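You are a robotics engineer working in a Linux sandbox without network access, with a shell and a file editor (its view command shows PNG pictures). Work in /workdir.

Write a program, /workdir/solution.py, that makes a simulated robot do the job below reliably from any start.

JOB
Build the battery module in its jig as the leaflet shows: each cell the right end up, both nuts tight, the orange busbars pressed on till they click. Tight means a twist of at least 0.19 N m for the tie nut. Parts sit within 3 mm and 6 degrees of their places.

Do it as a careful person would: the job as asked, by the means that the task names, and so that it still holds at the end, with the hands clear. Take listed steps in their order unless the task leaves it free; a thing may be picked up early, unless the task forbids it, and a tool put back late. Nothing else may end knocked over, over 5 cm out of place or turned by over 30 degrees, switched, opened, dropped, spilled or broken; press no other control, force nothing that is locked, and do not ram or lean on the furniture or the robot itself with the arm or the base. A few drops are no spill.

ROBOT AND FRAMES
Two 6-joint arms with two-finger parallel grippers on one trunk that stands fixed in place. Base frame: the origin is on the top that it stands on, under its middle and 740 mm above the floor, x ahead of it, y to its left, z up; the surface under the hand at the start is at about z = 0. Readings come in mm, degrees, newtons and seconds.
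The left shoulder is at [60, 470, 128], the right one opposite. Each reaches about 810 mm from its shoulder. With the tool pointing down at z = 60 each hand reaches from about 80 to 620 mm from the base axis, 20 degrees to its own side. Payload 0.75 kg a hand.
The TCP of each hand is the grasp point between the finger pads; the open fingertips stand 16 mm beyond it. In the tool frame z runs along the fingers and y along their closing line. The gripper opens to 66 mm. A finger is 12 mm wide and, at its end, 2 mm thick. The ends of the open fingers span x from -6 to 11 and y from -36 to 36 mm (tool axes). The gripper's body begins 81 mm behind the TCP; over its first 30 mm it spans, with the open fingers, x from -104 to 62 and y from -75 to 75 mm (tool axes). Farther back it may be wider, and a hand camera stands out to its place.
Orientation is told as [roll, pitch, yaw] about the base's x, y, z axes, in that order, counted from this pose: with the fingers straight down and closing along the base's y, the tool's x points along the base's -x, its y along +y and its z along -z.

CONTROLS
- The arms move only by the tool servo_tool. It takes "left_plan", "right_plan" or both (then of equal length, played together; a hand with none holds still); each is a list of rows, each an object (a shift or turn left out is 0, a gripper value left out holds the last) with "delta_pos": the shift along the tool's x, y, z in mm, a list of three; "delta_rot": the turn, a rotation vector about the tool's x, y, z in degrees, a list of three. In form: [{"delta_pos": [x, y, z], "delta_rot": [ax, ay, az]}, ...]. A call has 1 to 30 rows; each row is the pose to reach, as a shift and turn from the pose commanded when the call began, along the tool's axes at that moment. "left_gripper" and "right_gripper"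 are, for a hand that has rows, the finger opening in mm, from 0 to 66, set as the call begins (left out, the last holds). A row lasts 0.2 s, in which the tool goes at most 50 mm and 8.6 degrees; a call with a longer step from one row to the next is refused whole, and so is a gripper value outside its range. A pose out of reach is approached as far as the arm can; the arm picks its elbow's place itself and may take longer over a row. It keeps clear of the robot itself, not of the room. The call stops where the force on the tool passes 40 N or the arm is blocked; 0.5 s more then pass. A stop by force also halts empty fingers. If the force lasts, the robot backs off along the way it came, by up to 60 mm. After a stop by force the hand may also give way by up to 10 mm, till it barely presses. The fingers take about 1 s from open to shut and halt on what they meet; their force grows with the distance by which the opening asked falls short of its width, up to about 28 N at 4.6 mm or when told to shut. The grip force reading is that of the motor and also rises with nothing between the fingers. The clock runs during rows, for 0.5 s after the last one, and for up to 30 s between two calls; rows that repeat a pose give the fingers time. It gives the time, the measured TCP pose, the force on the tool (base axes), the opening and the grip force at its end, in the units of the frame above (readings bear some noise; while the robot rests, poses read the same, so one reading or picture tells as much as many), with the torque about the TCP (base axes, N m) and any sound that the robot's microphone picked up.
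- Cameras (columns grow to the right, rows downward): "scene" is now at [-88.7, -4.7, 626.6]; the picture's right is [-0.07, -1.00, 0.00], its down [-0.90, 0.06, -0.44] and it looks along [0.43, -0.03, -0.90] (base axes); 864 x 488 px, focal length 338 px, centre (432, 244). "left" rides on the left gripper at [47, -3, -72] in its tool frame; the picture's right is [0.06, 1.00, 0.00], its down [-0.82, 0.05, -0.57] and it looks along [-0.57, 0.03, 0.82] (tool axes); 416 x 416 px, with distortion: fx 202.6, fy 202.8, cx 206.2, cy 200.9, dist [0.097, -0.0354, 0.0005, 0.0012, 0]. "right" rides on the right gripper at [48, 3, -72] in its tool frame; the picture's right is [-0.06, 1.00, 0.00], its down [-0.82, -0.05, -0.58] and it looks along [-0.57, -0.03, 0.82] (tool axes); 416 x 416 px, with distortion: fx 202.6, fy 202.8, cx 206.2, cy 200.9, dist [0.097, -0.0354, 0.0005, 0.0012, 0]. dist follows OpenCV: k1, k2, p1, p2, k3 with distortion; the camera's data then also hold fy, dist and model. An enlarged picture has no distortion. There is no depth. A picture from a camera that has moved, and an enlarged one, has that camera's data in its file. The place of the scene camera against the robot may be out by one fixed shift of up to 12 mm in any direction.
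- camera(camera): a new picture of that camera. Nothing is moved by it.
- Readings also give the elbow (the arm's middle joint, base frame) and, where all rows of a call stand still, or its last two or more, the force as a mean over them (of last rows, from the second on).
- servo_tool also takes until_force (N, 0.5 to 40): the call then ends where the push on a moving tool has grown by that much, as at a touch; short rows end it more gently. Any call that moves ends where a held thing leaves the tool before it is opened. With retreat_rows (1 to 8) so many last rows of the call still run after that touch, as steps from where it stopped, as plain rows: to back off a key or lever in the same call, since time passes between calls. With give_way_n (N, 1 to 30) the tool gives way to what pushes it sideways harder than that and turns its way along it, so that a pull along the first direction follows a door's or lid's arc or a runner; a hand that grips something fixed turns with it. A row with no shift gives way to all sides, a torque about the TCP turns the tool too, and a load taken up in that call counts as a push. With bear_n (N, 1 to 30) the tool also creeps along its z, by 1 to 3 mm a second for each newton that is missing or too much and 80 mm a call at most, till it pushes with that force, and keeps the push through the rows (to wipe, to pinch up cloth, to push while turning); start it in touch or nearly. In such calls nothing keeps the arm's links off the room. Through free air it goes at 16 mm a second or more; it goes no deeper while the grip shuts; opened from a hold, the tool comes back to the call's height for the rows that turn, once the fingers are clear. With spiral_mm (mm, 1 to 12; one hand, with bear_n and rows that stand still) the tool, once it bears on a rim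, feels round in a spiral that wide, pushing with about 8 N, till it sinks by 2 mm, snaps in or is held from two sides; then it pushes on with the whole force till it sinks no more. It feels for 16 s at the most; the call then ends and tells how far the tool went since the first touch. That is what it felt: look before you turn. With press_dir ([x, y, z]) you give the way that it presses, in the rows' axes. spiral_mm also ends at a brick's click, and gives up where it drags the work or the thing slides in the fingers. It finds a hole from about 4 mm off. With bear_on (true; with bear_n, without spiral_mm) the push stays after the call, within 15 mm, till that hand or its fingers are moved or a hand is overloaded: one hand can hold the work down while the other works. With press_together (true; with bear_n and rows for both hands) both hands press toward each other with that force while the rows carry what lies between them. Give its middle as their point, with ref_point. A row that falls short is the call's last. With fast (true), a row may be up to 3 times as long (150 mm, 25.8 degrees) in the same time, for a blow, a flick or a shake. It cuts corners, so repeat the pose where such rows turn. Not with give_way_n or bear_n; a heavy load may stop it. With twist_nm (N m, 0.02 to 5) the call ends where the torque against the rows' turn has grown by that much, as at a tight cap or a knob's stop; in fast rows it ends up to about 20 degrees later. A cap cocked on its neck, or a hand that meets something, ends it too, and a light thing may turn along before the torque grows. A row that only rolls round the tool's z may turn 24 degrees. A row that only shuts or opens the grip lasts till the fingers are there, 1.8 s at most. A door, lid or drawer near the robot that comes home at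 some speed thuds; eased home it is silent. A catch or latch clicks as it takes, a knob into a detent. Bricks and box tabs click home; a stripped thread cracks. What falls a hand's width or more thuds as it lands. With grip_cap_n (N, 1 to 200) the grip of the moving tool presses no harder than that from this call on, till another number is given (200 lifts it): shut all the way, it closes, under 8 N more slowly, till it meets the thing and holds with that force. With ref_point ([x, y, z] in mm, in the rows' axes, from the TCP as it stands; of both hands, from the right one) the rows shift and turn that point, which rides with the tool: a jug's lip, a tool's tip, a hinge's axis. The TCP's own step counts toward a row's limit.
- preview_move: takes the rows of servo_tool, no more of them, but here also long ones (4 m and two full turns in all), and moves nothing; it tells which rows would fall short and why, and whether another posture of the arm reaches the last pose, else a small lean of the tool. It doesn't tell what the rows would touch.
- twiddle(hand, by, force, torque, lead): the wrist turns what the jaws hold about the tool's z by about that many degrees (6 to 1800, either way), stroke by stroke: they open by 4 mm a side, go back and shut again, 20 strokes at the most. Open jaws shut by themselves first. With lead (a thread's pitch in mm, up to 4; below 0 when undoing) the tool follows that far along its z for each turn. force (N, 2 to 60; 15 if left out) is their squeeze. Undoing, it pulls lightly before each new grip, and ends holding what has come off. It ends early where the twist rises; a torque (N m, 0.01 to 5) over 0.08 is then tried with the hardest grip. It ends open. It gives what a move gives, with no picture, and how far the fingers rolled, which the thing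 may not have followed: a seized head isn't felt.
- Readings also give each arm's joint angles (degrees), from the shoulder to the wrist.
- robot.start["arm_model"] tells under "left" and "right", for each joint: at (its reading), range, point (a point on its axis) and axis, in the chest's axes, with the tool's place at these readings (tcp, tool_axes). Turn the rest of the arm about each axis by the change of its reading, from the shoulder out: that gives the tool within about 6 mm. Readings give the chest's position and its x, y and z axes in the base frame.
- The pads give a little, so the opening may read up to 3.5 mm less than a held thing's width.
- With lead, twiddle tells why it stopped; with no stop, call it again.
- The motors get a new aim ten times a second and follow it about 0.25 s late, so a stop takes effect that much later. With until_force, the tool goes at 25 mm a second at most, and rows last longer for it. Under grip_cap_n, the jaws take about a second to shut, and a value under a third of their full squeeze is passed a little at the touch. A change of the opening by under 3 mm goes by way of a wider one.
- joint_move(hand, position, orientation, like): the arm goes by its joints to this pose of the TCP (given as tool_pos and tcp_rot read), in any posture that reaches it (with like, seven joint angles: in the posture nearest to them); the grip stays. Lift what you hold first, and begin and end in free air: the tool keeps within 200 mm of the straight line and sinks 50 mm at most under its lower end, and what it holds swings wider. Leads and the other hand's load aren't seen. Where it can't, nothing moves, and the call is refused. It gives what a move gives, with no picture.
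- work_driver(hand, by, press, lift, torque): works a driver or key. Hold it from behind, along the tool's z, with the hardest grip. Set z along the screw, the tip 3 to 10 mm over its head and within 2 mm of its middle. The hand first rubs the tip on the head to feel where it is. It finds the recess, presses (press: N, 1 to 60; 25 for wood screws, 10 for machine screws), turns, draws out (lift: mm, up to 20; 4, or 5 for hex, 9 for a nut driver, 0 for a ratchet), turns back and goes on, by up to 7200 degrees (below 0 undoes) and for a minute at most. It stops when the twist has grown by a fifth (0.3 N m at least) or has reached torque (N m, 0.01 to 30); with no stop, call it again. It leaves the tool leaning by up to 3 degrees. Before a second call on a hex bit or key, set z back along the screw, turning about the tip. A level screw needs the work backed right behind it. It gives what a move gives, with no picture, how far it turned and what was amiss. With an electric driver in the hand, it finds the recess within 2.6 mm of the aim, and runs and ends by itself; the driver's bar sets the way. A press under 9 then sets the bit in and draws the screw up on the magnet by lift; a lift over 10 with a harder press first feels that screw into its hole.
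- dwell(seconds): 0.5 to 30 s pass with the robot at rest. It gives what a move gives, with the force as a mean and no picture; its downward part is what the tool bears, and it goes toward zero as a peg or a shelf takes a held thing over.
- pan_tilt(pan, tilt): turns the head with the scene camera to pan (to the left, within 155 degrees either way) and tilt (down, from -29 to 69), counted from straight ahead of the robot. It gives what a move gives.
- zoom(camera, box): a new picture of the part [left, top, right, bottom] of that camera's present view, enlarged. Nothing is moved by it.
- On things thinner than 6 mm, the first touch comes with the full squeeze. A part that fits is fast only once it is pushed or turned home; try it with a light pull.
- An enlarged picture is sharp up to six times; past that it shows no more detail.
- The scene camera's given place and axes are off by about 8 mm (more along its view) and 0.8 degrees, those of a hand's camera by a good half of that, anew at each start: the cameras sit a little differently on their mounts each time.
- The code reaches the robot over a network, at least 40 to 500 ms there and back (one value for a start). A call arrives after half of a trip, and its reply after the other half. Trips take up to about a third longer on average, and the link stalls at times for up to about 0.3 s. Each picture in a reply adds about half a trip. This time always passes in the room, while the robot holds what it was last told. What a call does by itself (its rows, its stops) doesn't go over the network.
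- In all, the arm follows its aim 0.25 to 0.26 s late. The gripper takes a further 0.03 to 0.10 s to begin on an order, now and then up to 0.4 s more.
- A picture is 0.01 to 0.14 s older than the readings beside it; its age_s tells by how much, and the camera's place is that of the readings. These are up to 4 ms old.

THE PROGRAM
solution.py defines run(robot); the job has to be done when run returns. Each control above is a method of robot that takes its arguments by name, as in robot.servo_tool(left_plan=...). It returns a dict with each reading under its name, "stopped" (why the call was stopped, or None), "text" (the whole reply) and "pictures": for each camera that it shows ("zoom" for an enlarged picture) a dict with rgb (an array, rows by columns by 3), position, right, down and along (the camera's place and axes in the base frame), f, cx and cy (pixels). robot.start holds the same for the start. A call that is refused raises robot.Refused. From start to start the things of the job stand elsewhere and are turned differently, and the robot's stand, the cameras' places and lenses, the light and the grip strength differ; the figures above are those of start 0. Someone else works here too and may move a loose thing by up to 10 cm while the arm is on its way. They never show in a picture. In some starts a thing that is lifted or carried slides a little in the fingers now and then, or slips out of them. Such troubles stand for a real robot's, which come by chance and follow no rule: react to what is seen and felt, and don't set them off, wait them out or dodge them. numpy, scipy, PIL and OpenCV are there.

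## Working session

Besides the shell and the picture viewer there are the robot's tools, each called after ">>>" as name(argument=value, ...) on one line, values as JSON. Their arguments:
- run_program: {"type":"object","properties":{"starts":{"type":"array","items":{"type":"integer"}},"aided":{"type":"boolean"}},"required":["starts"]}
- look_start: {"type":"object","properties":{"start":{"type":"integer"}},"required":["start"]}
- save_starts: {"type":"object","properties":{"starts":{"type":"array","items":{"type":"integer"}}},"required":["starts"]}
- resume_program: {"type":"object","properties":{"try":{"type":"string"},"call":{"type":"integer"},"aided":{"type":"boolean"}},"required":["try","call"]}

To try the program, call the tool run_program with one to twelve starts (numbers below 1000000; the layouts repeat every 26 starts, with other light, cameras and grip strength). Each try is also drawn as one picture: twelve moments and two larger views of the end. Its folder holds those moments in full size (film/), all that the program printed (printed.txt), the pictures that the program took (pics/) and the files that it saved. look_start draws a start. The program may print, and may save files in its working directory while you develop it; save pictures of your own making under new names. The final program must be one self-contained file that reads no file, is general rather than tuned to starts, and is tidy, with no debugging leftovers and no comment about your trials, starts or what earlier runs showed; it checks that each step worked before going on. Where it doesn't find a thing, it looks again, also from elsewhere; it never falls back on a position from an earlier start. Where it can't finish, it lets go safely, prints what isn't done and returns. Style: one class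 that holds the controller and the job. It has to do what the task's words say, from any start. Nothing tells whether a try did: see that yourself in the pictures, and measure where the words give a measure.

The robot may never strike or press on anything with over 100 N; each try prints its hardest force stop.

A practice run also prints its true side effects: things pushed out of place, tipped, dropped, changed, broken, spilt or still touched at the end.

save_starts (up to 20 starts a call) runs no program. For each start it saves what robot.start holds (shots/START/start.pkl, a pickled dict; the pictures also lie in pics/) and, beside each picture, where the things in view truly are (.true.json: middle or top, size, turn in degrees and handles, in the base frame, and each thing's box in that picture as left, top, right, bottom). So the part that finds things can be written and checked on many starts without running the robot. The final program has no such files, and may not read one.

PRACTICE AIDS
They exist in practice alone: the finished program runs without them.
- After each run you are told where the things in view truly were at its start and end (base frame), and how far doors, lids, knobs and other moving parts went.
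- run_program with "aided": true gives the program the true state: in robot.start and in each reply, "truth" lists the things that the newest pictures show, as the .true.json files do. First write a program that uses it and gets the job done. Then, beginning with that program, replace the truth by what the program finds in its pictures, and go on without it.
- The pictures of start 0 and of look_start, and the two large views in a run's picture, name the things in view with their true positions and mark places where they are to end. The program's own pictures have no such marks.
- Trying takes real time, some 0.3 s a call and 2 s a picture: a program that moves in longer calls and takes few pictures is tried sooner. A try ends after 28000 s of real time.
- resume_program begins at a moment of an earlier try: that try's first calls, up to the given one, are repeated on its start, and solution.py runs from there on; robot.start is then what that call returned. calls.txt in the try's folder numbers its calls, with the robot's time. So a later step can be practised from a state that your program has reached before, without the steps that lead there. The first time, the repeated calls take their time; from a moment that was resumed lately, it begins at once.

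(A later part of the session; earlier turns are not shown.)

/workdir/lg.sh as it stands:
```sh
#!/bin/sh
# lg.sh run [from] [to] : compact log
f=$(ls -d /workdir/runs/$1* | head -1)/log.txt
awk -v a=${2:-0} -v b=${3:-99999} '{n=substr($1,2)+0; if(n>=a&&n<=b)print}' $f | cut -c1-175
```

```bash
cd /workdir && ./lg.sh 058_start218 285 345 | cut -c1-220 | head -150
```

```text
[285] l move to [284.1 -56.1 106.3] err=[ 0.16 -0.04  0.53  0.05 -0.02  0.03] F=[-2.6, 6.3, -2.8] g=20.0 
[286] l move (contact) to [284.6 -59.6  99.7] err=[ 0.62 -3.54  5.93 -0.95  0.06  0.27] F=[4.6, -11.3, 14.4] g=20.0 
[287]    l sees plus16 ok n=48 share=0.97 surp=5.3 step=[-0.3   4.44  0.38  4.27  0.3   0.51]
[287]    l sees jig12 ok n=27 share=1.00 surp=0.7 step=[-0.12 -0.03  0.02  0.01  0.03 -0.09]
[287]    l sees lower14 ok n=35 share=0.64 surp=1.4 step=[-0.03  0.34 -0.22 -0.01 -0.01 -0.  ]
[287]    l sees plus18 ok n=39 share=1.00 surp=0.7 step=[ 0.18 -0.01  0.12  0.03 -0.03  0.05]
[287]    l sees minus23 ok n=80 share=0.90 surp=1.6 step=[0.06 0.4  0.01 0.01 0.04 0.08]
[287]    l sees minus27 ok n=57 share=0.91 surp=0.9 step=[ 0.15 -0.03  0.08  0.02 -0.04  0.03]
[287]    l sees busbar29 ok n=42 share=1.00 surp=2.7 step=[-0.13  0.65 -0.27 -0.1   0.03  0.06]
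[287] ** in hand [20.71  0.23 66.42  0.13 18.2  -0.03] 20.0
[287] ** lowered 10 [ 0.75  0.33 16.24 -0.21  3.26  0.75]
[288] l move (contact) to [284.4 -59.4 105.1] err=[-0.14  0.6  -2.36  0.2  -0.09 -0.12] F=[-1.2, 2.6, -5.7] g=20.0 
[289] l move (contact) to [282.8 -57.1 102.9] err=[-1.07 -0.43 -2.64  0.6  -0.02  0.16] F=[7.3, -16.1, 0.6] g=20.0 
[290]    l sees plus16 ok n=48 share=1.00 surp=0.4 step=[-0.27  1.59  0.18  1.42  0.24  0.01]
[290]    l sees jig12 ok n=27 share=1.00 surp=0.9 step=[ 0.17 -0.06  0.16  0.02  0.02 -0.25]
[290]    l sees lower14 ok n=32 share=0.63 surp=1.1 step=[-0.16  0.04 -0.33 -0.09 -0.09  0.07]
[290]    l sees plus18 ok n=40 share=1.00 surp=1.1 step=[ 0.2  -0.08  0.11  0.03 -0.18  0.09]
[290]    l sees minus23 ok n=80 share=0.88 surp=1.5 step=[ 0.07  0.38  0.3   0.02 -0.03  0.04]
[290]    l sees minus27 ok n=61 share=0.92 surp=1.0 step=[ 0.12 -0.03  0.08  0.09 -0.06  0.05]
[290]    l sees busbar29 ok n=34 share=1.00 surp=2.1 step=[-0.15  0.46 -0.36 -0.02  0.03  0.07]
[290] ** in hand [22.17 -0.03 65.76  0.36 19.62 -0.07] 20.0
[291] l move to [283.8 -56.3 102.3] err=[ 0.01  0.29 -3.07  0.28 -0.03 -0.15] F=[6.9, -14.1, 0.4] g=20.0 
[292] l move to [283.5 -56.5 103.9] err=[-0.29  0.1  -1.47  0.19  0.25  0.04] F=[-0.4, 1.0, -6.6] g=20.0 
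[293] l move to [283.8 -56.4 104.1] err=[ 0.01  0.21 -1.27 -0.01 -0.04  0.15] F=[6.0, -11.7, -1.0] g=20.0 
[294] l move (contact) to [284.1 -59.4  99.5] err=[ 0.2  -2.79  6.24 -1.21 -0.13  0.05] F=[-0.3, -0.2, 6.2] g=20.0 
[295]    l sees plus16 ok n=46 share=1.00 surp=4.2 step=[ 0.08  3.2   0.22  3.34 -0.11 -0.24]
[295]    l sees jig12 ok n=26 share=1.00 surp=1.3 step=[-0.11 -0.18  0.11 -0.04  0.07 -0.14]
[295]    l sees lower14 ok n=34 share=0.70 surp=1.4 step=[-0.01 -0.39 -0.24 -0.11 -0.02  0.04]
[295]    l sees minus23 ok n=80 share=0.85 surp=1.0 step=[ 0.02  0.12 -0.08  0.02  0.12  0.09]
[295]    l sees minus27 ok n=56 share=0.91 surp=1.3 step=[ 0.21 -0.1   0.07  0.07 -0.02  0.08]
[295]    l sees busbar29 ok n=38 share=1.00 surp=1.8 step=[-0.08  0.42 -0.19 -0.07  0.02  0.03]
[295] ** in hand [25.11  0.06 64.48  0.31 22.91  0.19] 20.0
[295] ** lowered 10 [ 0.83  0.48 16.43  0.35  2.15 -0.17]
[296] l move (contact) to [283.7 -58.6 105.5] err=[-0.25  0.6  -1.68  0.3  -0.09 -0.2 ] F=[0.4, 1.2, -4.7] g=20.0 
[297] l move (contact) to [283.4 -53.2 103.8] err=[-0.5  -0.17 -1.33  0.11 -0.09  0.1 ] F=[6.8, -14.6, -0.5] g=20.0 
[298]    l sees plus16 ok n=42 share=1.00 surp=0.5 step=[-0.34  2.09  0.31  1.54  0.22 -0.04]
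[298]    l sees jig12 ok n=28 share=1.00 surp=0.7 step=[ 0.48  0.11  0.13  0.06  0.02 -0.12]
[298]    l sees lower14 ok n=39 share=0.66 surp=1.3 step=[-0.12 -0.03 -0.34 -0.19  0.01  0.09]
[298]    l sees plus18 ok n=38 share=1.00 surp=0.6 step=[ 0.03 -0.11  0.07  0.03 -0.05  0.05]
[298]    l sees minus23 ok n=80 share=0.90 surp=3.4 step=[-0.03  0.72  0.14 -0.25 -0.04  0.04]
[298]    l sees minus27 ok n=66 share=0.93 surp=2.3 step=[ 0.12 -0.37  0.06  0.19 -0.07  0.06]
[298]    l sees busbar29 ok n=40 share=1.00 surp=1.2 step=[-0.05  0.29 -0.11 -0.05  0.01  0.02]
[298] ** in hand [26.92 -0.24 63.38  0.54 24.45  0.19] 20.0
[299] l move to [283.3 -52.6 102.6] err=[-0.58  0.67 -2.2   0.56 -0.11  0.02] F=[6.2, -13.9, 0.2] g=20.0 
[300] l move to [284.8 -52.8 103.6] err=[ 0.93  0.49 -1.2   0.06  0.15 -0.  ] F=[3.2, -9.4, -1.9] g=20.0 
[301] l move to [283.9 -53.2 104.2] err=[ 0.04  0.1  -0.6   0.06  0.06 -0.06] F=[3.5, -7.1, -3.0] g=20.0 
[302] l move (contact) to [283.7 -56.3 100.1] err=[-0.27 -3.01  7.31 -1.04  0.15  0.16] F=[2.0, -5.5, 9.0] g=20.0 
[303]    l sees plus16 ok n=41 share=1.00 surp=2.9 step=[ 0.31  2.08  0.09  2.21 -0.3  -0.32]
[303]    l sees jig12 ok n=20 share=1.00 surp=1.3 step=[ 0.3   0.03  0.12  0.04 -0.01 -0.16]
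[303]    l sees lower14 ok n=33 share=0.64 surp=0.8 step=[-0.   -0.14 -0.13 -0.09 -0.01  0.04]
[303]    l sees plus18 ok n=37 share=1.00 surp=0.8 step=[ 0.16 -0.08 -0.07  0.03 -0.06  0.05]
[303]    l sees minus23 ok n=80 share=0.90 surp=2.4 step=[ 0.02  0.55 -0.01 -0.06  0.01  0.09]
[303]    l sees minus27 ok n=58 share=1.00 surp=1.6 step=[ 0.07 -0.19  0.16  0.13 -0.    0.06]
[303]    l sees busbar29 ok n=40 share=1.00 surp=1.1 step=[-0.01  0.27 -0.05 -0.05 -0.    0.  ]
[303] ** in hand [28.76  0.06 62.46  0.34 26.63  0.57] 20.0
[303] ** lowered 10 [ 2.38 -0.42 17.3   0.11  1.14 -0.13]
[304] l move (contact) to [283.4 -57.2 106.2] err=[-0.05 -0.79 -0.5   0.1  -0.   -0.23] F=[-1.4, 2.0, -5.5] g=20.0 
[305] l move (contact) to [285.3 -54.5 104.7] err=[-0.1  -0.38  0.07  0.1  -0.03  0.24] F=[6.2, -13.2, -1.2] g=20.0 
[306]    l sees plus16 ok n=44 share=0.97 surp=0.6 step=[ 0.42  0.33 -0.1   0.7  -0.42 -0.05]
[306]    l sees jig12 ok n=26 share=1.00 surp=1.0 step=[ 0.1  -0.2   0.28 -0.01  0.09 -0.22]
[306]    l sees lower14 ok n=34 share=0.64 surp=1.2 step=[-0.24 -0.2  -0.03 -0.05 -0.08  0.1 ]
[306]    l sees plus18 ok n=42 share=1.00 surp=0.4 step=[ 0.03 -0.07 -0.    0.03 -0.05  0.04]
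[306]    l sees minus23 ok n=80 share=0.88 surp=2.2 step=[-0.02  0.52  0.05 -0.12  0.    0.05]
[306]    l sees minus27 ok n=57 share=0.96 surp=1.6 step=[ 0.04 -0.22  0.14  0.12 -0.05  0.04]
[306]    l sees busbar29 ok n=45 share=1.00 surp=1.2 step=[-0.01  0.32 -0.1  -0.06 -0.01  0.03]
[306] ** in hand [29.09  0.49 62.41 -0.07 27.32  0.71] 20.0
[307] l move (contact) to [284.5 -56.1  95.7] err=[-0.96 -2.49  2.98 -0.31 -0.18 -0.05] F=[1.6, -4.5, 3.7] g=20.0 
[308]    l sees plus16 ok n=37 share=0.97 surp=0.6 step=[ 0.03 -0.56 -0.18 -0.13 -0.01  0.  ]
[308]    l sees jig12 ok n=16 share=1.00 surp=0.9 step=[ 0.05  0.04  0.02  0.04  0.   -0.12]
[308]    l sees lower14 ok n=33 share=0.57 surp=1.0 step=[-0.12 -0.14 -0.1  -0.08 -0.02  0.09]
[308]    l sees minus23 ok n=80 share=0.75 surp=2.7 step=[ 0.08  0.51 -0.24 -0.1  -0.07  0.03]
[308]    l sees minus27 ok n=48 share=1.00 surp=0.9 step=[ 0.1  -0.13  0.04  0.04 -0.02  0.03]
[308]    l sees busbar29 ok n=39 share=1.00 surp=1.2 step=[-0.09  0.23 -0.18 -0.02 -0.   -0.  ]
[308] ** in hand [28.7   0.51 62.82 -0.08 27.19  0.71] 20.0
[308] ** lowered 10 [ 3.51 -0.69 12.9   0.19 -0.39 -0.06]
[309] l move (contact) to [284.4 -56.  106. ] err=[-0.08  0.12 -1.01  0.31 -0.   -0.15] F=[0.0, 2.3, -6.0] g=20.0 
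[310] l move (contact) to [283.  -54.5 104.1] err=[ 0.35 -1.33 -0.79 -0.08 -0.02  0.2 ] F=[7.0, -13.2, -1.3] g=20.0 
[311]    l sees plus16 ok n=44 share=1.00 surp=0.3 step=[-0.09  1.03  0.3   0.26  0.   -0.02]
[311]    l sees jig12 ok n=23 share=1.00 surp=0.8 step=[ 0.15  0.03 -0.    0.04 -0.03 -0.21]
[311]    l sees lower14 ok n=30 share=0.57 surp=1.4 step=[-0.15 -0.15 -0.37 -0.16 -0.01  0.12]
[311]    l sees plus18 ok n=46 share=1.00 surp=0.6 step=[ 0.06 -0.16 -0.06  0.02 -0.02  0.03]
[311]    l sees minus23 ok n=80 share=0.82 surp=1.7 step=[ 0.01  0.42  0.06 -0.04 -0.07 -0.01]
[311]    l sees minus27 ok n=63 share=0.96 surp=1.8 step=[ 0.04 -0.19  0.12  0.2  -0.02  0.07]
[311]    l sees busbar29 ok n=39 share=1.00 surp=1.2 step=[-0.04  0.27 -0.17 -0.03  0.01  0.03]
[311] ** in hand [29.48  0.45 62.08 -0.07 27.45  0.73] 20.0
[312] l move (contact) to [283.9 -55.2  96.6] err=[ 1.21 -1.35  4.1  -0.54 -0.4   0.31] F=[1.7, -4.5, 5.0] g=20.0 
[313]    l sees plus16 ok n=36 share=0.97 surp=1.0 step=[ 0.23 -0.61 -0.13 -0.21 -0.17  0.03]
[313]    l sees jig12 ok n=16 share=1.00 surp=0.8 step=[-0.14 -0.02 -0.01  0.01  0.03 -0.07]
[313]    l sees lower14 ok n=34 share=0.53 surp=1.4 step=[-0.26  0.18 -0.04 -0.04 -0.02  0.04]
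[313]    l sees minus23 ok n=80 share=0.85 surp=2.2 step=[-0.05  0.46 -0.03 -0.08 -0.    0.04]
[313]    l sees minus27 ok n=56 share=0.96 surp=1.2 step=[-0.01 -0.04  0.21  0.08 -0.    0.02]
[313]    l sees busbar29 ok n=31 share=1.00 surp=0.7 step=[-0.03  0.14 -0.12 -0.01  0.    0.02]
[313] ** in hand [29.01  0.64 62.48 -0.22 27.23  0.74] 20.0
[313] ** lowered 10 [ 2.87  2.18 13.83  0.61 -0.73  0.32]
[314] l move (contact) to [284.2 -55.6 105.2] err=[ 0.03 -0.08 -1.58  0.21 -0.09 -0.2 ] F=[-0.6, 1.2, -6.3] g=20.0 
[314] ** MISHAP a plus-up cell it catches on its way in
[316] l move to [332.3 437.9 230.2] err=[ 2.24 -2.31 -0.31 -0.24 -0.37 -0.15] F=[6.9, -1.0, 1.7] g=20.0 
[317] ** aside [112. 102.   0.] 0.0010586318813708307 147 0
[319] l move to [111.2 104.6  94.4] err=[-0.25 -0.15  0.59 -0.36  0.02 -0.06] F=[0.1, -1.4, 4.3] g=20.0 
[320]    l sees plus16 ok n=82 share=1.00 surp=1.6 step=[-1.53  3.27  0.86  1.24  0.99 -1.54]
[321] l move to [112.4 102.2  93.5] err=[ 0.7  -0.71  0.55 -0.02  0.04  0.04] F=[1.2, -0.9, 3.8] g=20.0 
[322] l move (contact) to [112.5 100.3  69.1] err=[ 0.5  -2.65  5.28 -0.88 -0.41  0.14] F=[1.4, -0.2, 11.4] g=20.0 
[324] l move (contact) to [111.8 100.1 112.3] err=[-0.45 -0.09 -1.86  0.11  0.09 -0.21] F=[-0.5, 0.1, -6.7] g=35.2 
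[325] l move to [330.  437.8 226.3] err=[-0.86 -2.19 -3.72  0.02  0.16  0.1 ] F=[-1.0, -0.1, -5.0] g=35.2 
[334]    s sees upper15 ok n=362 share=1.00 surp=2.2 step=[ 0.55  1.73  1.08  0.01 -0.01 -0.01]
[334]    s sees upper15 ok n=210 share=1.00 surp=2.3 step=[ 0.53  1.79  1.21 -0.04 -0.   -0.  ]
[334]    s sees upper15 ok n=362 share=0.99 surp=2.2 step=[ 0.55  1.71  1.04  0.01  0.   -0.02]
[334]    s sees upper15 ok n=114 share=1.00 surp=2.4 step=[ 1.18  1.46  0.38 -0.11  0.04  0.06]
[334]    s sees plus16 ok n=96 share=1.00 surp=1.5 step=[-0.89  0.15  1.2  -0.23  0.24 -0.05]
[334]    s sees plus16 ok n=96 share=1.00 surp=1.7 step=[-0.91  0.08  1.22 -0.28  0.29 -0.14]
[334]    s sees plus16 ok n=96 share=1.00 surp=1.0 step=[-0.89  0.41  1.38 -0.04  0.2  -0.  ]
[334]    s sees plus17 ok n=64 share=1.00 surp=3.7 step=[ 2.8  -0.93 -3.96 -0.22 -0.14 -0.08]
[334]    s sees plus17 ok n=64 share=1.00 surp=3.7 step=[ 2.9  -0.82 -4.08 -0.21 -0.14 -0.08]
[334]    s sees plus19 ok n=66 share=1.00 surp=3.6 step=[ 2.46 -1.   -3.29  0.03 -0.04 -0.05]
[334]    s sees plus19 ok n=66 share=1.00 surp=3.7 step=[ 2.44 -1.06 -3.39  0.01 -0.05 -0.05]
[334]    s sees plus19 ok n=66 share=1.00 surp=3.6 step=[ 2.55 -0.87 -3.44  0.06 -0.03 -0.05]
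[334]    s sees plus20 ok n=65 share=1.00 surp=4.4 step=[ 2.59 -1.82 -3.27 -0.27 -0.07 -0.1 ]
[334]    s sees plus20 ok n=65 share=1.00 surp=4.4 step=[ 2.44 -1.9  -3.06 -0.33 -0.05 -0.1 ]
[334]    s sees plus21 ok n=60 share=1.00 surp=3.9 step=[ 2.64 -0.84 -4.32  0.05  0.02 -0.07]
[334]    s sees plus21 ok n=60 share=1.00 surp=3.8 step=[ 2.59 -0.9  -4.18  0.01 -0.   -0.07]
[334]    s sees plate28 ok n=230 share=0.99 surp=4.6 step=[ 2.12 -3.04 -2.78 -0.1  -0.03 -0.11]
[334]    s sees plate28 ok n=230 share=1.00 surp=4.6 step=[ 2.18 -2.9  -2.86 -0.08 -0.04 -0.11]
[334]    s sees busbar29 ok n=126 share=0.99 surp=1.9 step=[ 0.82  0.13 -0.64 -0.    0.29 -0.04]
[334]    s sees busbar29 ok n=126 share=0.99 surp=1.7 step=[ 0.48  0.19 -0.52  0.03  0.27  0.  ]
[334]    s sees busbar30 ok n=127 share=0.97 surp=1.3 step=[ 1.   -0.11 -1.23 -0.01  0.19 -0.02]
[334]    s sees busbar30 ok n=127 share=0.90 surp=1.9 step=[ 1.15 -0.12 -1.26  0.15  0.28 -0.02]
[334]    s sees busbar31 ok n=76 share=0.97 surp=2.4 step=[ 2.42  0.7  -2.73  0.01  0.24 -0.03]
[334]    s sees busbar31 ok n=76 share=0.96 surp=1.8 step=[ 1.37  0.47 -1.85 -0.03  0.18  0.1 ]
[334]    s sees nut32 ok n=48 share=1.00 surp=0.6 step=[-0.25  0.42 -0.21  0.04  0.    0.  ]
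[334]    s sees nut32 ok n=24 share=1.00 surp=0.5 step=[-0.49  0.45  0.25  0.04  0.03  0.  ]
[334]    s sees nut32 ok n=61 share=1.00 surp=0.7 step=[-0.26  0.57  0.09  0.08 -0.04  0.01]
[334]    s sees nut32 ok n=61 share=1.00 surp=0.9 step=[-0.22  0.58  0.11  0.15 -0.06  0.01]
[334]    s sees nut33 ok n=62 share=1.00 surp=0.8 step=[-0.23  0.77  0.03  0.09 -0.02  0.01]
[334]    s sees nut33 ok n=62 share=1.00 surp=0.8 step=[-0.32  0.81  0.1   0.1  -0.01  0.01]
[334] ** choice plus left 4.1 0.6 20 [  0.01  -0.    69.31  -0.   -14.    -0.  ]
[335] l move to [114.   97.  140.6] err=[ 0.65 -1.34  1.35 -0.12 -0.09  0.14] F=[0.1, -0.8, 3.5] g=33.1 
[336]    l sees plus16 ok n=97 share=1.00 surp=1.2 step=[-1.08 -0.01  0.43  0.15  0.33 -0.04]
[337] l move to [113.6  96.9  95.1] err=[ 0.61 -1.31  0.77 -0.11 -0.14  0.26] F=[-0.4, -2.5, 3.7] g=33.1 
[338]    l sees plus16 ok n=97 share=1.00 surp=1.1 step=[-0.11  0.15 -0.16  0.22  0.13  0.04]
[339] l move to [113.4  98.4  94. ] err=[ 0.42  0.41 -0.3   0.04 -0.16  0.25] F=[1.2, -3.9, 0.6] g=33.1 
[340] l move (contact) to [113.1  97.8  69.6] err=[ 0.01 -0.25  0.35 -0.22 -0.19  0.44] F=[-0.3, -1.8, 3.7] g=33.1 
[341] ** gripped 20.1 24.1 [ 0.09 -0.21 -0.27 -0.02 -0.31 -0.09]
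[342] l move (contact) to [111.4  98.1 111.9] err=[-1.65  0.32 -2.18  0.13  0.37 -0.21] F=[-0.3, 0.2, -6.7] g=20.1 
[343]    l sees plus16 ok n=82 share=1.00 surp=0.5 step=[ 0.25  0.15 -0.1   0.18 -0.07 -1.03]
[343] ** in hand [17.16 -0.02 66.97  0.23 14.29  0.92] 20.1
[344] l move to [282.9 -56.9 166.9] err=[-1.35 -0.53  1.74  0.11  0.1  -0.18] F=[7.3, -17.2, 4.5] g=20.1 
[345]    l sees plus16 ok n=84 share=1.00 surp=0.9 step=[-0.19  0.06 -0.09  0.11  0.17  0.12]
[345]    l sees jig12 ok n=70 share=1.00 surp=1.0 step=[ 0.58  0.43  0.37 -0.01 -0.09  0.03]
[345]    l sees lower14 ok n=54 share=0.70 surp=2.3 step=[ 0.05  0.23 -0.87  0.01  0.05  0.02]
[345]    l sees plus18 ok n=61 share=1.00 surp=1.4 step=[ 0.17 -0.1   0.02  0.01 -0.26  0.02]
```

```bash
cd /workdir && cat src/g_steps.py
```

```text
    # ------------------------------------------------------------ taking a part

    def strain(self, arm, T, part=None):
        """How awkward a pose of the tool is: out of reach, near a joint's end, or near the table or other things.

        If the hand is to take a part, its open fingers need room too.
        """
        chain, inner = self.as_read(arm, T)
        q = posture(chain, inner)
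        miss = norm(gap(inner, forward(chain, q)[0]))
        room = np.minimum(q - chain.low, chain.high - q)
        cost = 200 * miss + np.maximum(8 - room, 0).sum() + 0.02 * abs(q[5])
        cost += 0.5 * max(0.0, 52 - q[2]) + 3 * max(0.0, 20 - q[4])  # neither elbow nor wrist should be straight
        fingers = finger_points(KINDS[part.kind].opening) if part else np.zeros((0, 3))
        points = apply(T, np.vstack([HAND, fingers]))
        cost += max(0.0, 20 - points[:len(HAND), 2].min()) ** 2 / 10
        cost += max(0.0, points[:, :2].max() + 15 - FARTHEST) ** 2
        for thing in self.parts + [self.stand]:
            if thing is not arm.load and thing is not part:
                by_hand, by_fingers = np.split(self.depth_in(thing, points), [len(HAND)])
                cost += (20 + by_hand).max(initial=0) ** 2 / 10 + (3 + by_fingers).max(initial=0) ** 2 / 3
        return cost

    def distrust(self, T):
        """A strain that grows each time that a pose of the tool is tried in the same step."""
        return 10 * sum(norm(gap(T, earlier)) < 15 for earlier in self.tried)

    def grips_for(self, place):
        """Strain, arm and grip for each way of lowering a part into a place, the handiest first."""
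        spec, seat, options = KINDS[place.kind], self.seat(place), []
        for arm in self.arms:
            for side in (0, 180):
                for tilt, shift in spec.grips:
                    grip = grip_pose(place.kind, side, tilt, shift)
                    cost = max(self.strain(arm, raised(seat, height) @ grip) for height in (0, spec.mouth + 15))
                    options.append((cost + 0.5 * abs(tilt - spec.grips[0][0]) + 0.3 * abs(shift), arm, grip))
        return sorted(options, key=lambda option: option[0])

    def choose(self, part, grips):
        """The one of these grips that is best also for picking the part up, and from which side."""
        best = Record(cost=np.inf)
        for cost, arm, grip in grips:
            for spin in KINDS[part.kind].spins:
                T = self.where(part) @ pose(yaw=spin) @ grip
                total = cost + self.distrust(T)
                total += 300 * max(0.0, abs(T[2, 1]) - 0.1) + 5 * max(0.0, 135 - lean(T))  # it has to come from above
                if total < best.cost - 1.5:
                    total += max(self.strain(arm, raised(T, height), part) for height in (0, 50))
                    if total < best.cost:
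                        best = Record(cost=total, arm=arm, grip=grip, spin=spin)
        self.note('choice', part.kind, best.arm.name, round(best.cost, 1), round(grips[0][0], 1), best.spin, gap(best.grip, pose(axes=DOWN)))  #dev
        return best

    def fetch(self, place):
        """Takes a part for a place, by way of the table if the arm that suits the place cannot reach it."""
        grips = self.grips_for(place)
        for part in self.loose(place.kind):
            self.put_right(part, grips[0][1])
        standing = [part for part in self.loose(place.kind) if not part.fallen]
        if not standing:
            raise RuntimeError('none was found standing')
        part = min(standing, key=lambda other: norm(gap(self.where(other), self.seat(place))[:3]))
        choice = self.choose(part, grips)
        if choice.cost > grips[0][0] + AWKWARD and is_small(part):
            far = [(0.0, arm, grip_pose(part.kind, 0, 20)) for arm in self.arms]
            self.put_aside(self.take(part, self.choose(part, far)), taker=grips[0][1])
            choice = self.choose(part, grips)
        return self.take(part, choice)

    def put_right(self, part, taker):
        """Stands a fallen part up, a quarter turn at a time; it may wait for more room.

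        At first it may also be set down as it lies, but in a handier place.
        """
        most = lean(part.T) + 45
        while part.fallen:
            choice = self.choose(part, [(cost, arm, grip) for cost, grip in righting_grips(part.kind)
                                        for arm in self.arms if tilt_after(grip) < most])
            if choice.cost > AWKWARD and not all(other.fallen for other in self.loose(part.kind)):
                return
            self.put_aside(self.take(part, choice), taker)
            most = tilt_after(choice.grip)

    def spot(self, arm, part):
        """Makes sure that a loose part still is where it was, or very near."""
        for doubt in ([0.5, 0.5, 0, 0, 0, 0.5], [5.0, 5.0, 2.0, 1.5, 1.5, 5.0]):
            self.loosen(part, np.multiply(doubt, [1, 1, 1, 1, 1, part.fallen or len(KINDS[part.kind].yaws) > 1]))
            if self.inspect(arm.camera, part, self.around(part, 35)):
                return
        self.doubted.append(self.where(part)[:3, 3])
        self.forget(part)
        raise RuntimeError('it is not where it was seen')

    def take(self, part, choice):
        """Grips a part and lifts it; gives the arm that holds it."""
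        arm, spec = choice.arm, KINDS[part.kind]
        part.T = part.T @ pose(yaw=choice.spin)
        low = spec.top - spec.pad + 14

        def goal(height):
            return raised(self.where(part) @ choice.grip, height)
        self.tried.append(goal(0))
        self.park(but=arm)
        self.travel(arm, goal(low + 45), spec.opening)
        part.end_on = part.kind == 'plate' and len(self.tried) > 1
        self.spot(arm, part)
        self.move(arm, goal(low))
        part.end_on = part.kind == 'plate'
        self.spot(arm, part)
        self.settle(arm, goal(low), box((0,), (-30, 30), (16,)), 1.0)
        self.move(arm, goal(0), 6.0, free=False)
        self.settle(arm, goal(0), [16 * Z], 1.0)
        self.grip(arm, 0)
        self.note('gripped', arm.opening, self.reply[arm.name + '_grasp_force'], gap(self.where(arm.tool), goal(0)))  #dev
        start, away = self.where(arm.tool), self.off_the_foot(part)
        if part.T[2, 3] < JIG_TOP - 2:
            part.home = pose(away) @ part.T
        arm.load, part.floor, part.grip = part, -99.0, choice.grip
        self.hand_over(part, arm.tool)
        self.loosen(part, [0.7, 1.2, 0.7, 1.2, 1.2, 1.2], PAD)
        for step in ([0.4 * away + 3 * Z] if away.any() else []) + [away + 45 * Z]:
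            self.move(arm, pose(step) @ start, 8.0, free=False)
        self.check_load(arm)
        return arm

    def off_the_foot(self, part):
        """The shift that brings a part on the table clear of the arms' feet."""
        points = apply(self.where(part), part.shape.rows[:, :3])
        away = min((((point - arm.chain.points[0]) * (1, 1, 0)) for arm in self.arms for point in points), key=norm)
        return away / norm(away) * np.clip(FOOT + 20 - norm(away), 0, 25)

    def holds(self, arm):
        width = KINDS[arm.load.kind].width
        return width - 5 < arm.opening < width + 2

    def check_load(self, arm, place=None):
        """Measures anew how the load sits in the fingers, where it may have slid, and where its place is."""
        part = arm.load
        if not self.holds(arm):
            raise RuntimeError('it is not in the hand')
        points = self.around(part)
        if place:
            points = np.vstack([points, apply(self.seat(place), box((-40, 40), (-40, 40), (20,)))])
        for doubt in (CREEP, SLIDE):
            self.loosen(part, doubt, PAD)
            seen = self.inspect(arm.camera, part, points)
            if place and not is_small(part):  # the hand's camera does not show how its ends lie
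                from_above = self.inspect(self.head, part, np.vstack([points, self.around(self.built['jig'])]))
                seen = from_above or (seen and part.kind != 'plate')
            if seen:
                self.note('in hand', gap(part.T, pose(axes=DOWN)), arm.opening)  #dev
                return
        raise RuntimeError('it sits badly in the hand')

    # ------------------------------------------------------------ setting it down

    def seat(self, place):
        return self.where(self.built[place.on]) @ place.seat

    def misfit(self, part, place):
        """How far the ends of a part's underside are from their places: sideways and upward."""
        keys = KINDS[part.kind].keys
        misses = apply(inv(self.seat(place)) @ self.where(part), keys) - keys
        return np.linalg.norm(misses[:, :2], axis=1).max(), misses[:, 2].max()

    def over(self, arm, seat, height):
        """The tool's pose that holds its load so high over a seat."""
        return raised(seat, height) @ inv(arm.load.T)

    def line_up(self, arm, place, height, tolerance):
        self.check_load(arm, place)
        goal = self.over(arm, self.seat(place), height)
        if lean(arm.load.grip @ arm.load.T) > 15 or self.strain(arm, goal) > 150:
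            raise RuntimeError('it has turned too far in the hand')
        self.settle(arm, goal, apply(arm.load.T, KINDS[place.kind].keys), tolerance)

    def feed_in(self, arm, place):
        """Lowers the load into its place; where it catches, lifts it and aims anew, and then a little aside."""
        spec = KINDS[place.kind]
        self.travel(arm, self.over(arm, self.seat(place), spec.approach))
        self.line_up(arm, place, spec.approach, 2.5)
        for aside in (0 * X, 0 * X, X, -X, Y, -Y):
            aim = Record(kind=place.kind, on=place.on, seat=place.seat @ pose(2 * spec.play * aside))
            self.move(arm, self.over(arm, self.seat(aim), spec.mouth + 4), 10.0, free=False)
            self.line_up(arm, aim, spec.mouth + 4, spec.play)
            if self.press_on(arm, aim) if place.kind == 'busbar' else self.slide_in(arm, aim):
                return
            self.lift(arm, max(0.0, spec.mouth + 4 - self.misfit(arm.load, place)[1]) + 2)
            self.loosen(arm.tool, WOBBLE)
            self.loosen(arm.load, SLIDE if is_small(arm.load) else CREEP, PAD)
        raise RuntimeError('it catches on its way in')

    def slide_in(self, arm, place):
        """Whether the load goes all the way down; one that catches may slide or turn in the fingers."""
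        spec, shove = KINDS[place.kind], 0.0
        for height in spec.stages:
            self.move(arm, self.over(arm, self.seat(place) @ pose(shove * X), height), 4.0, free=False)
            if place.kind == 'upper' and height > 0:
                self.rub(arm, place)
            self.check_load(arm, place)
            self.note('lowered', height, gap(inv(self.seat(place)) @ self.where(arm.load), np.eye(4)))  #dev
            sideways, upward = self.misfit(arm.load, place)
            if sideways > 3.5 or upward > max(height, spec.rest) + spec.give or lean(self.where(arm.load)) > 6:
                return False
            if place.kind == 'lower':  # an end that hangs on its stop comes off it when shoved toward the other end
                shove = np.clip(-100 * self.where(arm.load)[2, 0], -2.5, 2.5)
        return upward < max(height, spec.rest) + 3.5

    def rub(self, arm, place):
        """While the load rests on the mouth of its place, rubs it round in a widening spiral."""
        mouth = KINDS[place.kind].mouth
        for half in range(8):
            if self.misfit(arm.load, place)[1] < mouth - 3:
                return
            path = [arm.q]
            for angle in 180 * half + np.arange(30, 181, 30):
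                aside = pose(rot(angle * Z) @ X * (0.8 + angle / 500))
                path.append(inverse(*self.as_read(arm, self.over(arm, self.seat(place) @ aside, mouth - 6)), path[-1]))
            self.follow(arm, path[1:], free=False)
            self.note('rubbed', half, gap(inv(self.seat(place)) @ self.where(arm.load), np.eye(4)))  #dev

    def press_on(self, arm, place):
        """Whether the load clicks on; it then gets one more push, which is eased but never turns into a pull."""
        for height in KINDS[place.kind].stages:
            self.move(arm, self.over(arm, self.seat(place), height), 4.0, free=False)
            self.note('pressed', height, gap(inv(self.seat(place)) @ self.where(arm.load), np.eye(4)))  #dev
            if self.clicked:
                self.move(arm, self.over(arm, self.seat(place), height - 7), 4.0, free=False)
                self.lift(arm, -1.0)
                return True
        return False

    def release(self, arm, parent, play):
        """Opens the fingers by so much; from now on the load rests on the parent."""
        part = arm.load
        self.hand_over(part, parent)
        self.grip(arm, min(66.0, KINDS[part.kind].width + play))
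        self.loosen(part, [1.0, 1.0, 1.5, 1.0, 1.0, 1.0])
        self.loosen(arm.tool, 0.5 * WOBBLE)
        arm.load, part.end_on = None, False

    def put_aside(self, arm, taker=None):
        """Sets the load on the table: a big part where it lay, a small one where it is best taken next."""
        part, tilt = arm.load, tilt_after(arm.load.grip)
        onward = next(grip for _, grip in righting_grips(part.kind) if tilt_after(grip) == tilt - 90) if tilt else None

        def toward(other, spot):
            return heading(other.chain.points[0] - spot)

        def cost(seat):
            taking, T = 0.0, self.over(arm, seat, 0)
            if tilt:
                taking = self.strain(arm, seat @ onward)
            elif taker:
                taking = self.strain(taker, hand_pose(seat[:3, 3] + 30 * Z, toward(taker, seat[:3, 3])))
            return self.strain(arm, T) + self.distrust(T) + taking
        if not is_small(part):
            seats = [part.home, part.home @ pose(yaw=180)]
        elif tilt:
            seats = [pose(spot, yaw=yaw) @ at_rest(part.kind, tilt)
                     for spot in self.bare_spots(50)[::2] for yaw in range(0, 360, 45)]
        else:
            seats = [pose(spot, yaw=toward(arm, spot) - heading(part.T[0, :3]) + turn)
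                     for spot in self.bare_spots(34) for turn in ((0, -70, 70) if lean(part.grip) < 140 else (0,))]
        if not seats:
            raise RuntimeError('there is no room on the table')
        seat = min(seats, key=cost)
        self.note('aside', seat[:3, 3], cost(seat), len(seats), tilt)  #dev
        self.tried.append(self.over(arm, seat, 0))
        self.travel(arm, self.over(arm, seat, 25))
        seen = self.match(self.picture(arm.camera, self.around(part)), part)
        self.settle(arm, self.over(arm, seat, 25), [part.T[:3, 3]], 2.0)
        self.move(arm, self.over(arm, seat, -2 if part.kind == 'nut' else -4), 5.0, free=False)
        self.release(arm, None, 14)
        self.put(part, None, pose(part.T[:3, 3] * (1, 1, 0) + seat[2, 3] * Z, seat[:3, :3]), [3, 3, 0.2, 0.2, 0.2, 2])
        self.lift(arm, 45)
        if is_small(part) and not seen or part.kind == 'nut' and part.fallen and not tilt:
            self.forget(part)
            raise RuntimeError('it was set down and needs a new look')
        part.fallen = tilt > 0

    # ------------------------------------------------------------ the nuts

    def screw_down(self, nut, place):
        """Turns a nut that sits on its stud, stroke by stroke, until it is tight."""
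        spec, arm = KINDS['nut'], self.grips_for(place)[0][1]
        self.put(nut, nut.parent, raised(place.seat, self.misfit(nut, place)[1]), [0.2, 0.2, 1.0, 0.2, 0.2, 0.0])
        behind = heading(arm.chain.points[0] - self.seat(place)[:3, 3])
        grip = grip_pose('nut', behind + STROKE / 2 - heading(self.seat(place)[:3, 0]), 0)
        self.park(but=arm)
        self.travel(arm, raised(self.where(nut) @ grip, 22), spec.opening)
        if not self.inspect(arm.camera, nut, self.around(nut, 50)):
            self.forget(nut)
            raise RuntimeError('it is not on its stud')
        self.settle(arm, raised(self.where(nut) @ grip, 22), [16 * Z], 1.5)
        self.move(arm, self.where(nut) @ grip, 6.0, free=False)
        for _ in range(int(2 * spec.rest / PITCH * 360 / STROKE)):
            self.settle(arm, self.where(nut) @ grip, [10 * Z], 1.0)
            start, height = arm.aim[5], self.misfit(nut, place)[1]
            self.grip(arm, 0)
            if abs(arm.opening - spec.width) > 5:
                raise RuntimeError('the fingers miss it')
            if height > spec.rest - 1.2:  # a light push until the thread has taken
                self.lift(arm, -2.0)
            tight = not self.roll(arm, STROKE, twist_nm=0.2) and self.tighten(arm)
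            self.grip(arm, spec.opening)
            self.roll(arm, arm.sense * (start - arm.aim[5]))
            nut.T = raised(nut.T, -np.clip(height, 0.0, PITCH * STROKE / 360))
            self.loosen(nut, [0, 0, 0.4, 0, 0, 0])
            self.inspect(arm.camera, nut, self.around(nut, 50))
            self.note('nut', gap(nut.T, place.seat))  #dev
            if tight:
                self.lift(arm, 45)
                if self.misfit(nut, place)[1] > 2.5:
                    raise RuntimeError('it binds before it is down')
                return
        raise RuntimeError('it does not get tight')

    def tighten(self, arm):
        """Turns on in small steps; True once the twist is high enough, or levels off well above what is needed."""
        twists = []
        while len(twists) < 10 and max(twists, default=0.0) < TIGHT:
            self.roll(arm, 2.0)
            twists.append(-forward(arm.chain, arm.q)[0][:3, 2] @ self.reply[arm.name + '_moment'])
        self.note('twists', np.array(twists))  #dev
        return max(twists) > 0.8 * TIGHT

    # ------------------------------------------------------------ the job

    def confirm(self, place):
        """Looks whether the part that was let go sits in its place; in doubt, looks again from other sides."""
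        part, spec, seen = self.placed, KINDS[place.kind], False
        nearby = [arm for arm in self.arms if not arm.parked]
        for arm in itertools.chain(nearby, self.look_round(self.seat(place)[:3, 3])):
            shown = self.inspect(arm.camera, part, self.around(part, 40))
            if not (shown and is_small(part)):
                self.park()
                shown = self.inspect(self.head, part, self.around(self.built['jig'], 40)) or shown
            sideways, upward = self.misfit(part, place)
            self.note('verified', shown, place.kind, gap(part.T, place.seat), round(sideways, 1), round(upward, 1))  #dev
            fast = self.clicked or place.kind != 'busbar'
            if shown and fast and sideways < 6 and upward < spec.rest + spec.proud and lean(part.T) < 8:
                return
            seen = seen or shown
            self.loosen(part, np.full(6, 3.0))
        self.placed = None
        if not seen:
            self.forget(part)
            raise RuntimeError('it is not seen in its place')
        self.hand_over(part, None)
        raise RuntimeError('it does not sit in its place')

    def install(self, place):
        """One try at a step of the leaflet; a part that an earlier try has put in its place stays there."""
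        if not self.placed:
            arm, self.clicked = self.fetch(place), False
            self.feed_in(arm, place)
            self.placed = part = arm.load
            self.release(arm, self.built[place.on], KINDS[place.kind].free)
            if place.kind == 'plate':  # it drops the last bit, since the fingers do not fit between the cells
                part.T = raised(part.T, -self.misfit(part, place)[1])
            self.lift(arm, 45)
        self.confirm(place)
        if place.kind == 'nut':
            self.screw_down(self.placed, place)
        if place.kind == 'upper':  # the studs leave it no play
            seat = place.seat @ pose(yaw=180 * (self.placed.T[0, 0] < 0))
            self.put(self.placed, self.placed.parent, seat, np.zeros(6))
        self.built[place.kind], self.placed, self.tried = self.placed, None, []

    def empty_hands(self):
        for arm in self.arms:
            if arm.load and self.holds(arm):
                self.put_aside(arm)
            elif not arm.parked:
                if arm.load:
                    self.forget(arm.load)
                    arm.load = None
                self.grip(arm, min(66.0, arm.opening + 10))
                self.lift(arm, 30)
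        self.park()

    def set_up(self):
        self.aim_head(0, 62)
        self.survey()
        if not self.loose('jig'):
            raise RuntimeError('the jig was not found')
        self.built['jig'] = self.loose('jig')[0]
        self.stand.shape = stand_model(np.array([cell.T[:3, 3] for cell in self.loose('plus') + self.loose('minus')]))
        for arm in self.arms:
            self.calibrate(arm)

    def persist(self, name, step):
        """Tries a step until it works, each time anew with empty hands and a fresh look at the table."""
        for attempt in range(TRIES):
            try:
                if attempt:
                    self.empty_hands()
                    self.survey()
                step()
                return True
            except (RuntimeError, self.robot.Refused) as mishap:
                print(f'Trouble with {name}: {mishap}.')
                self.note('MISHAP', name, mishap)  #dev
        return False

    def build(self):
        if self.built or self.persist('the jig', self.set_up):
            while self.todo and self.persist(self.todo[0].name, lambda: self.install(self.todo[0])):
                self.todo.pop(0)
                self.checkpoint(str(len(LEAFLET) - len(self.todo)))  #dev
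        self.persist('clearing the hands', self.empty_hands)
        print('Not done: ' + ', '.join(place.name for place in self.todo) if self.todo else 'The module is built.')


def run(robot):
    Assembler(robot).build()
```

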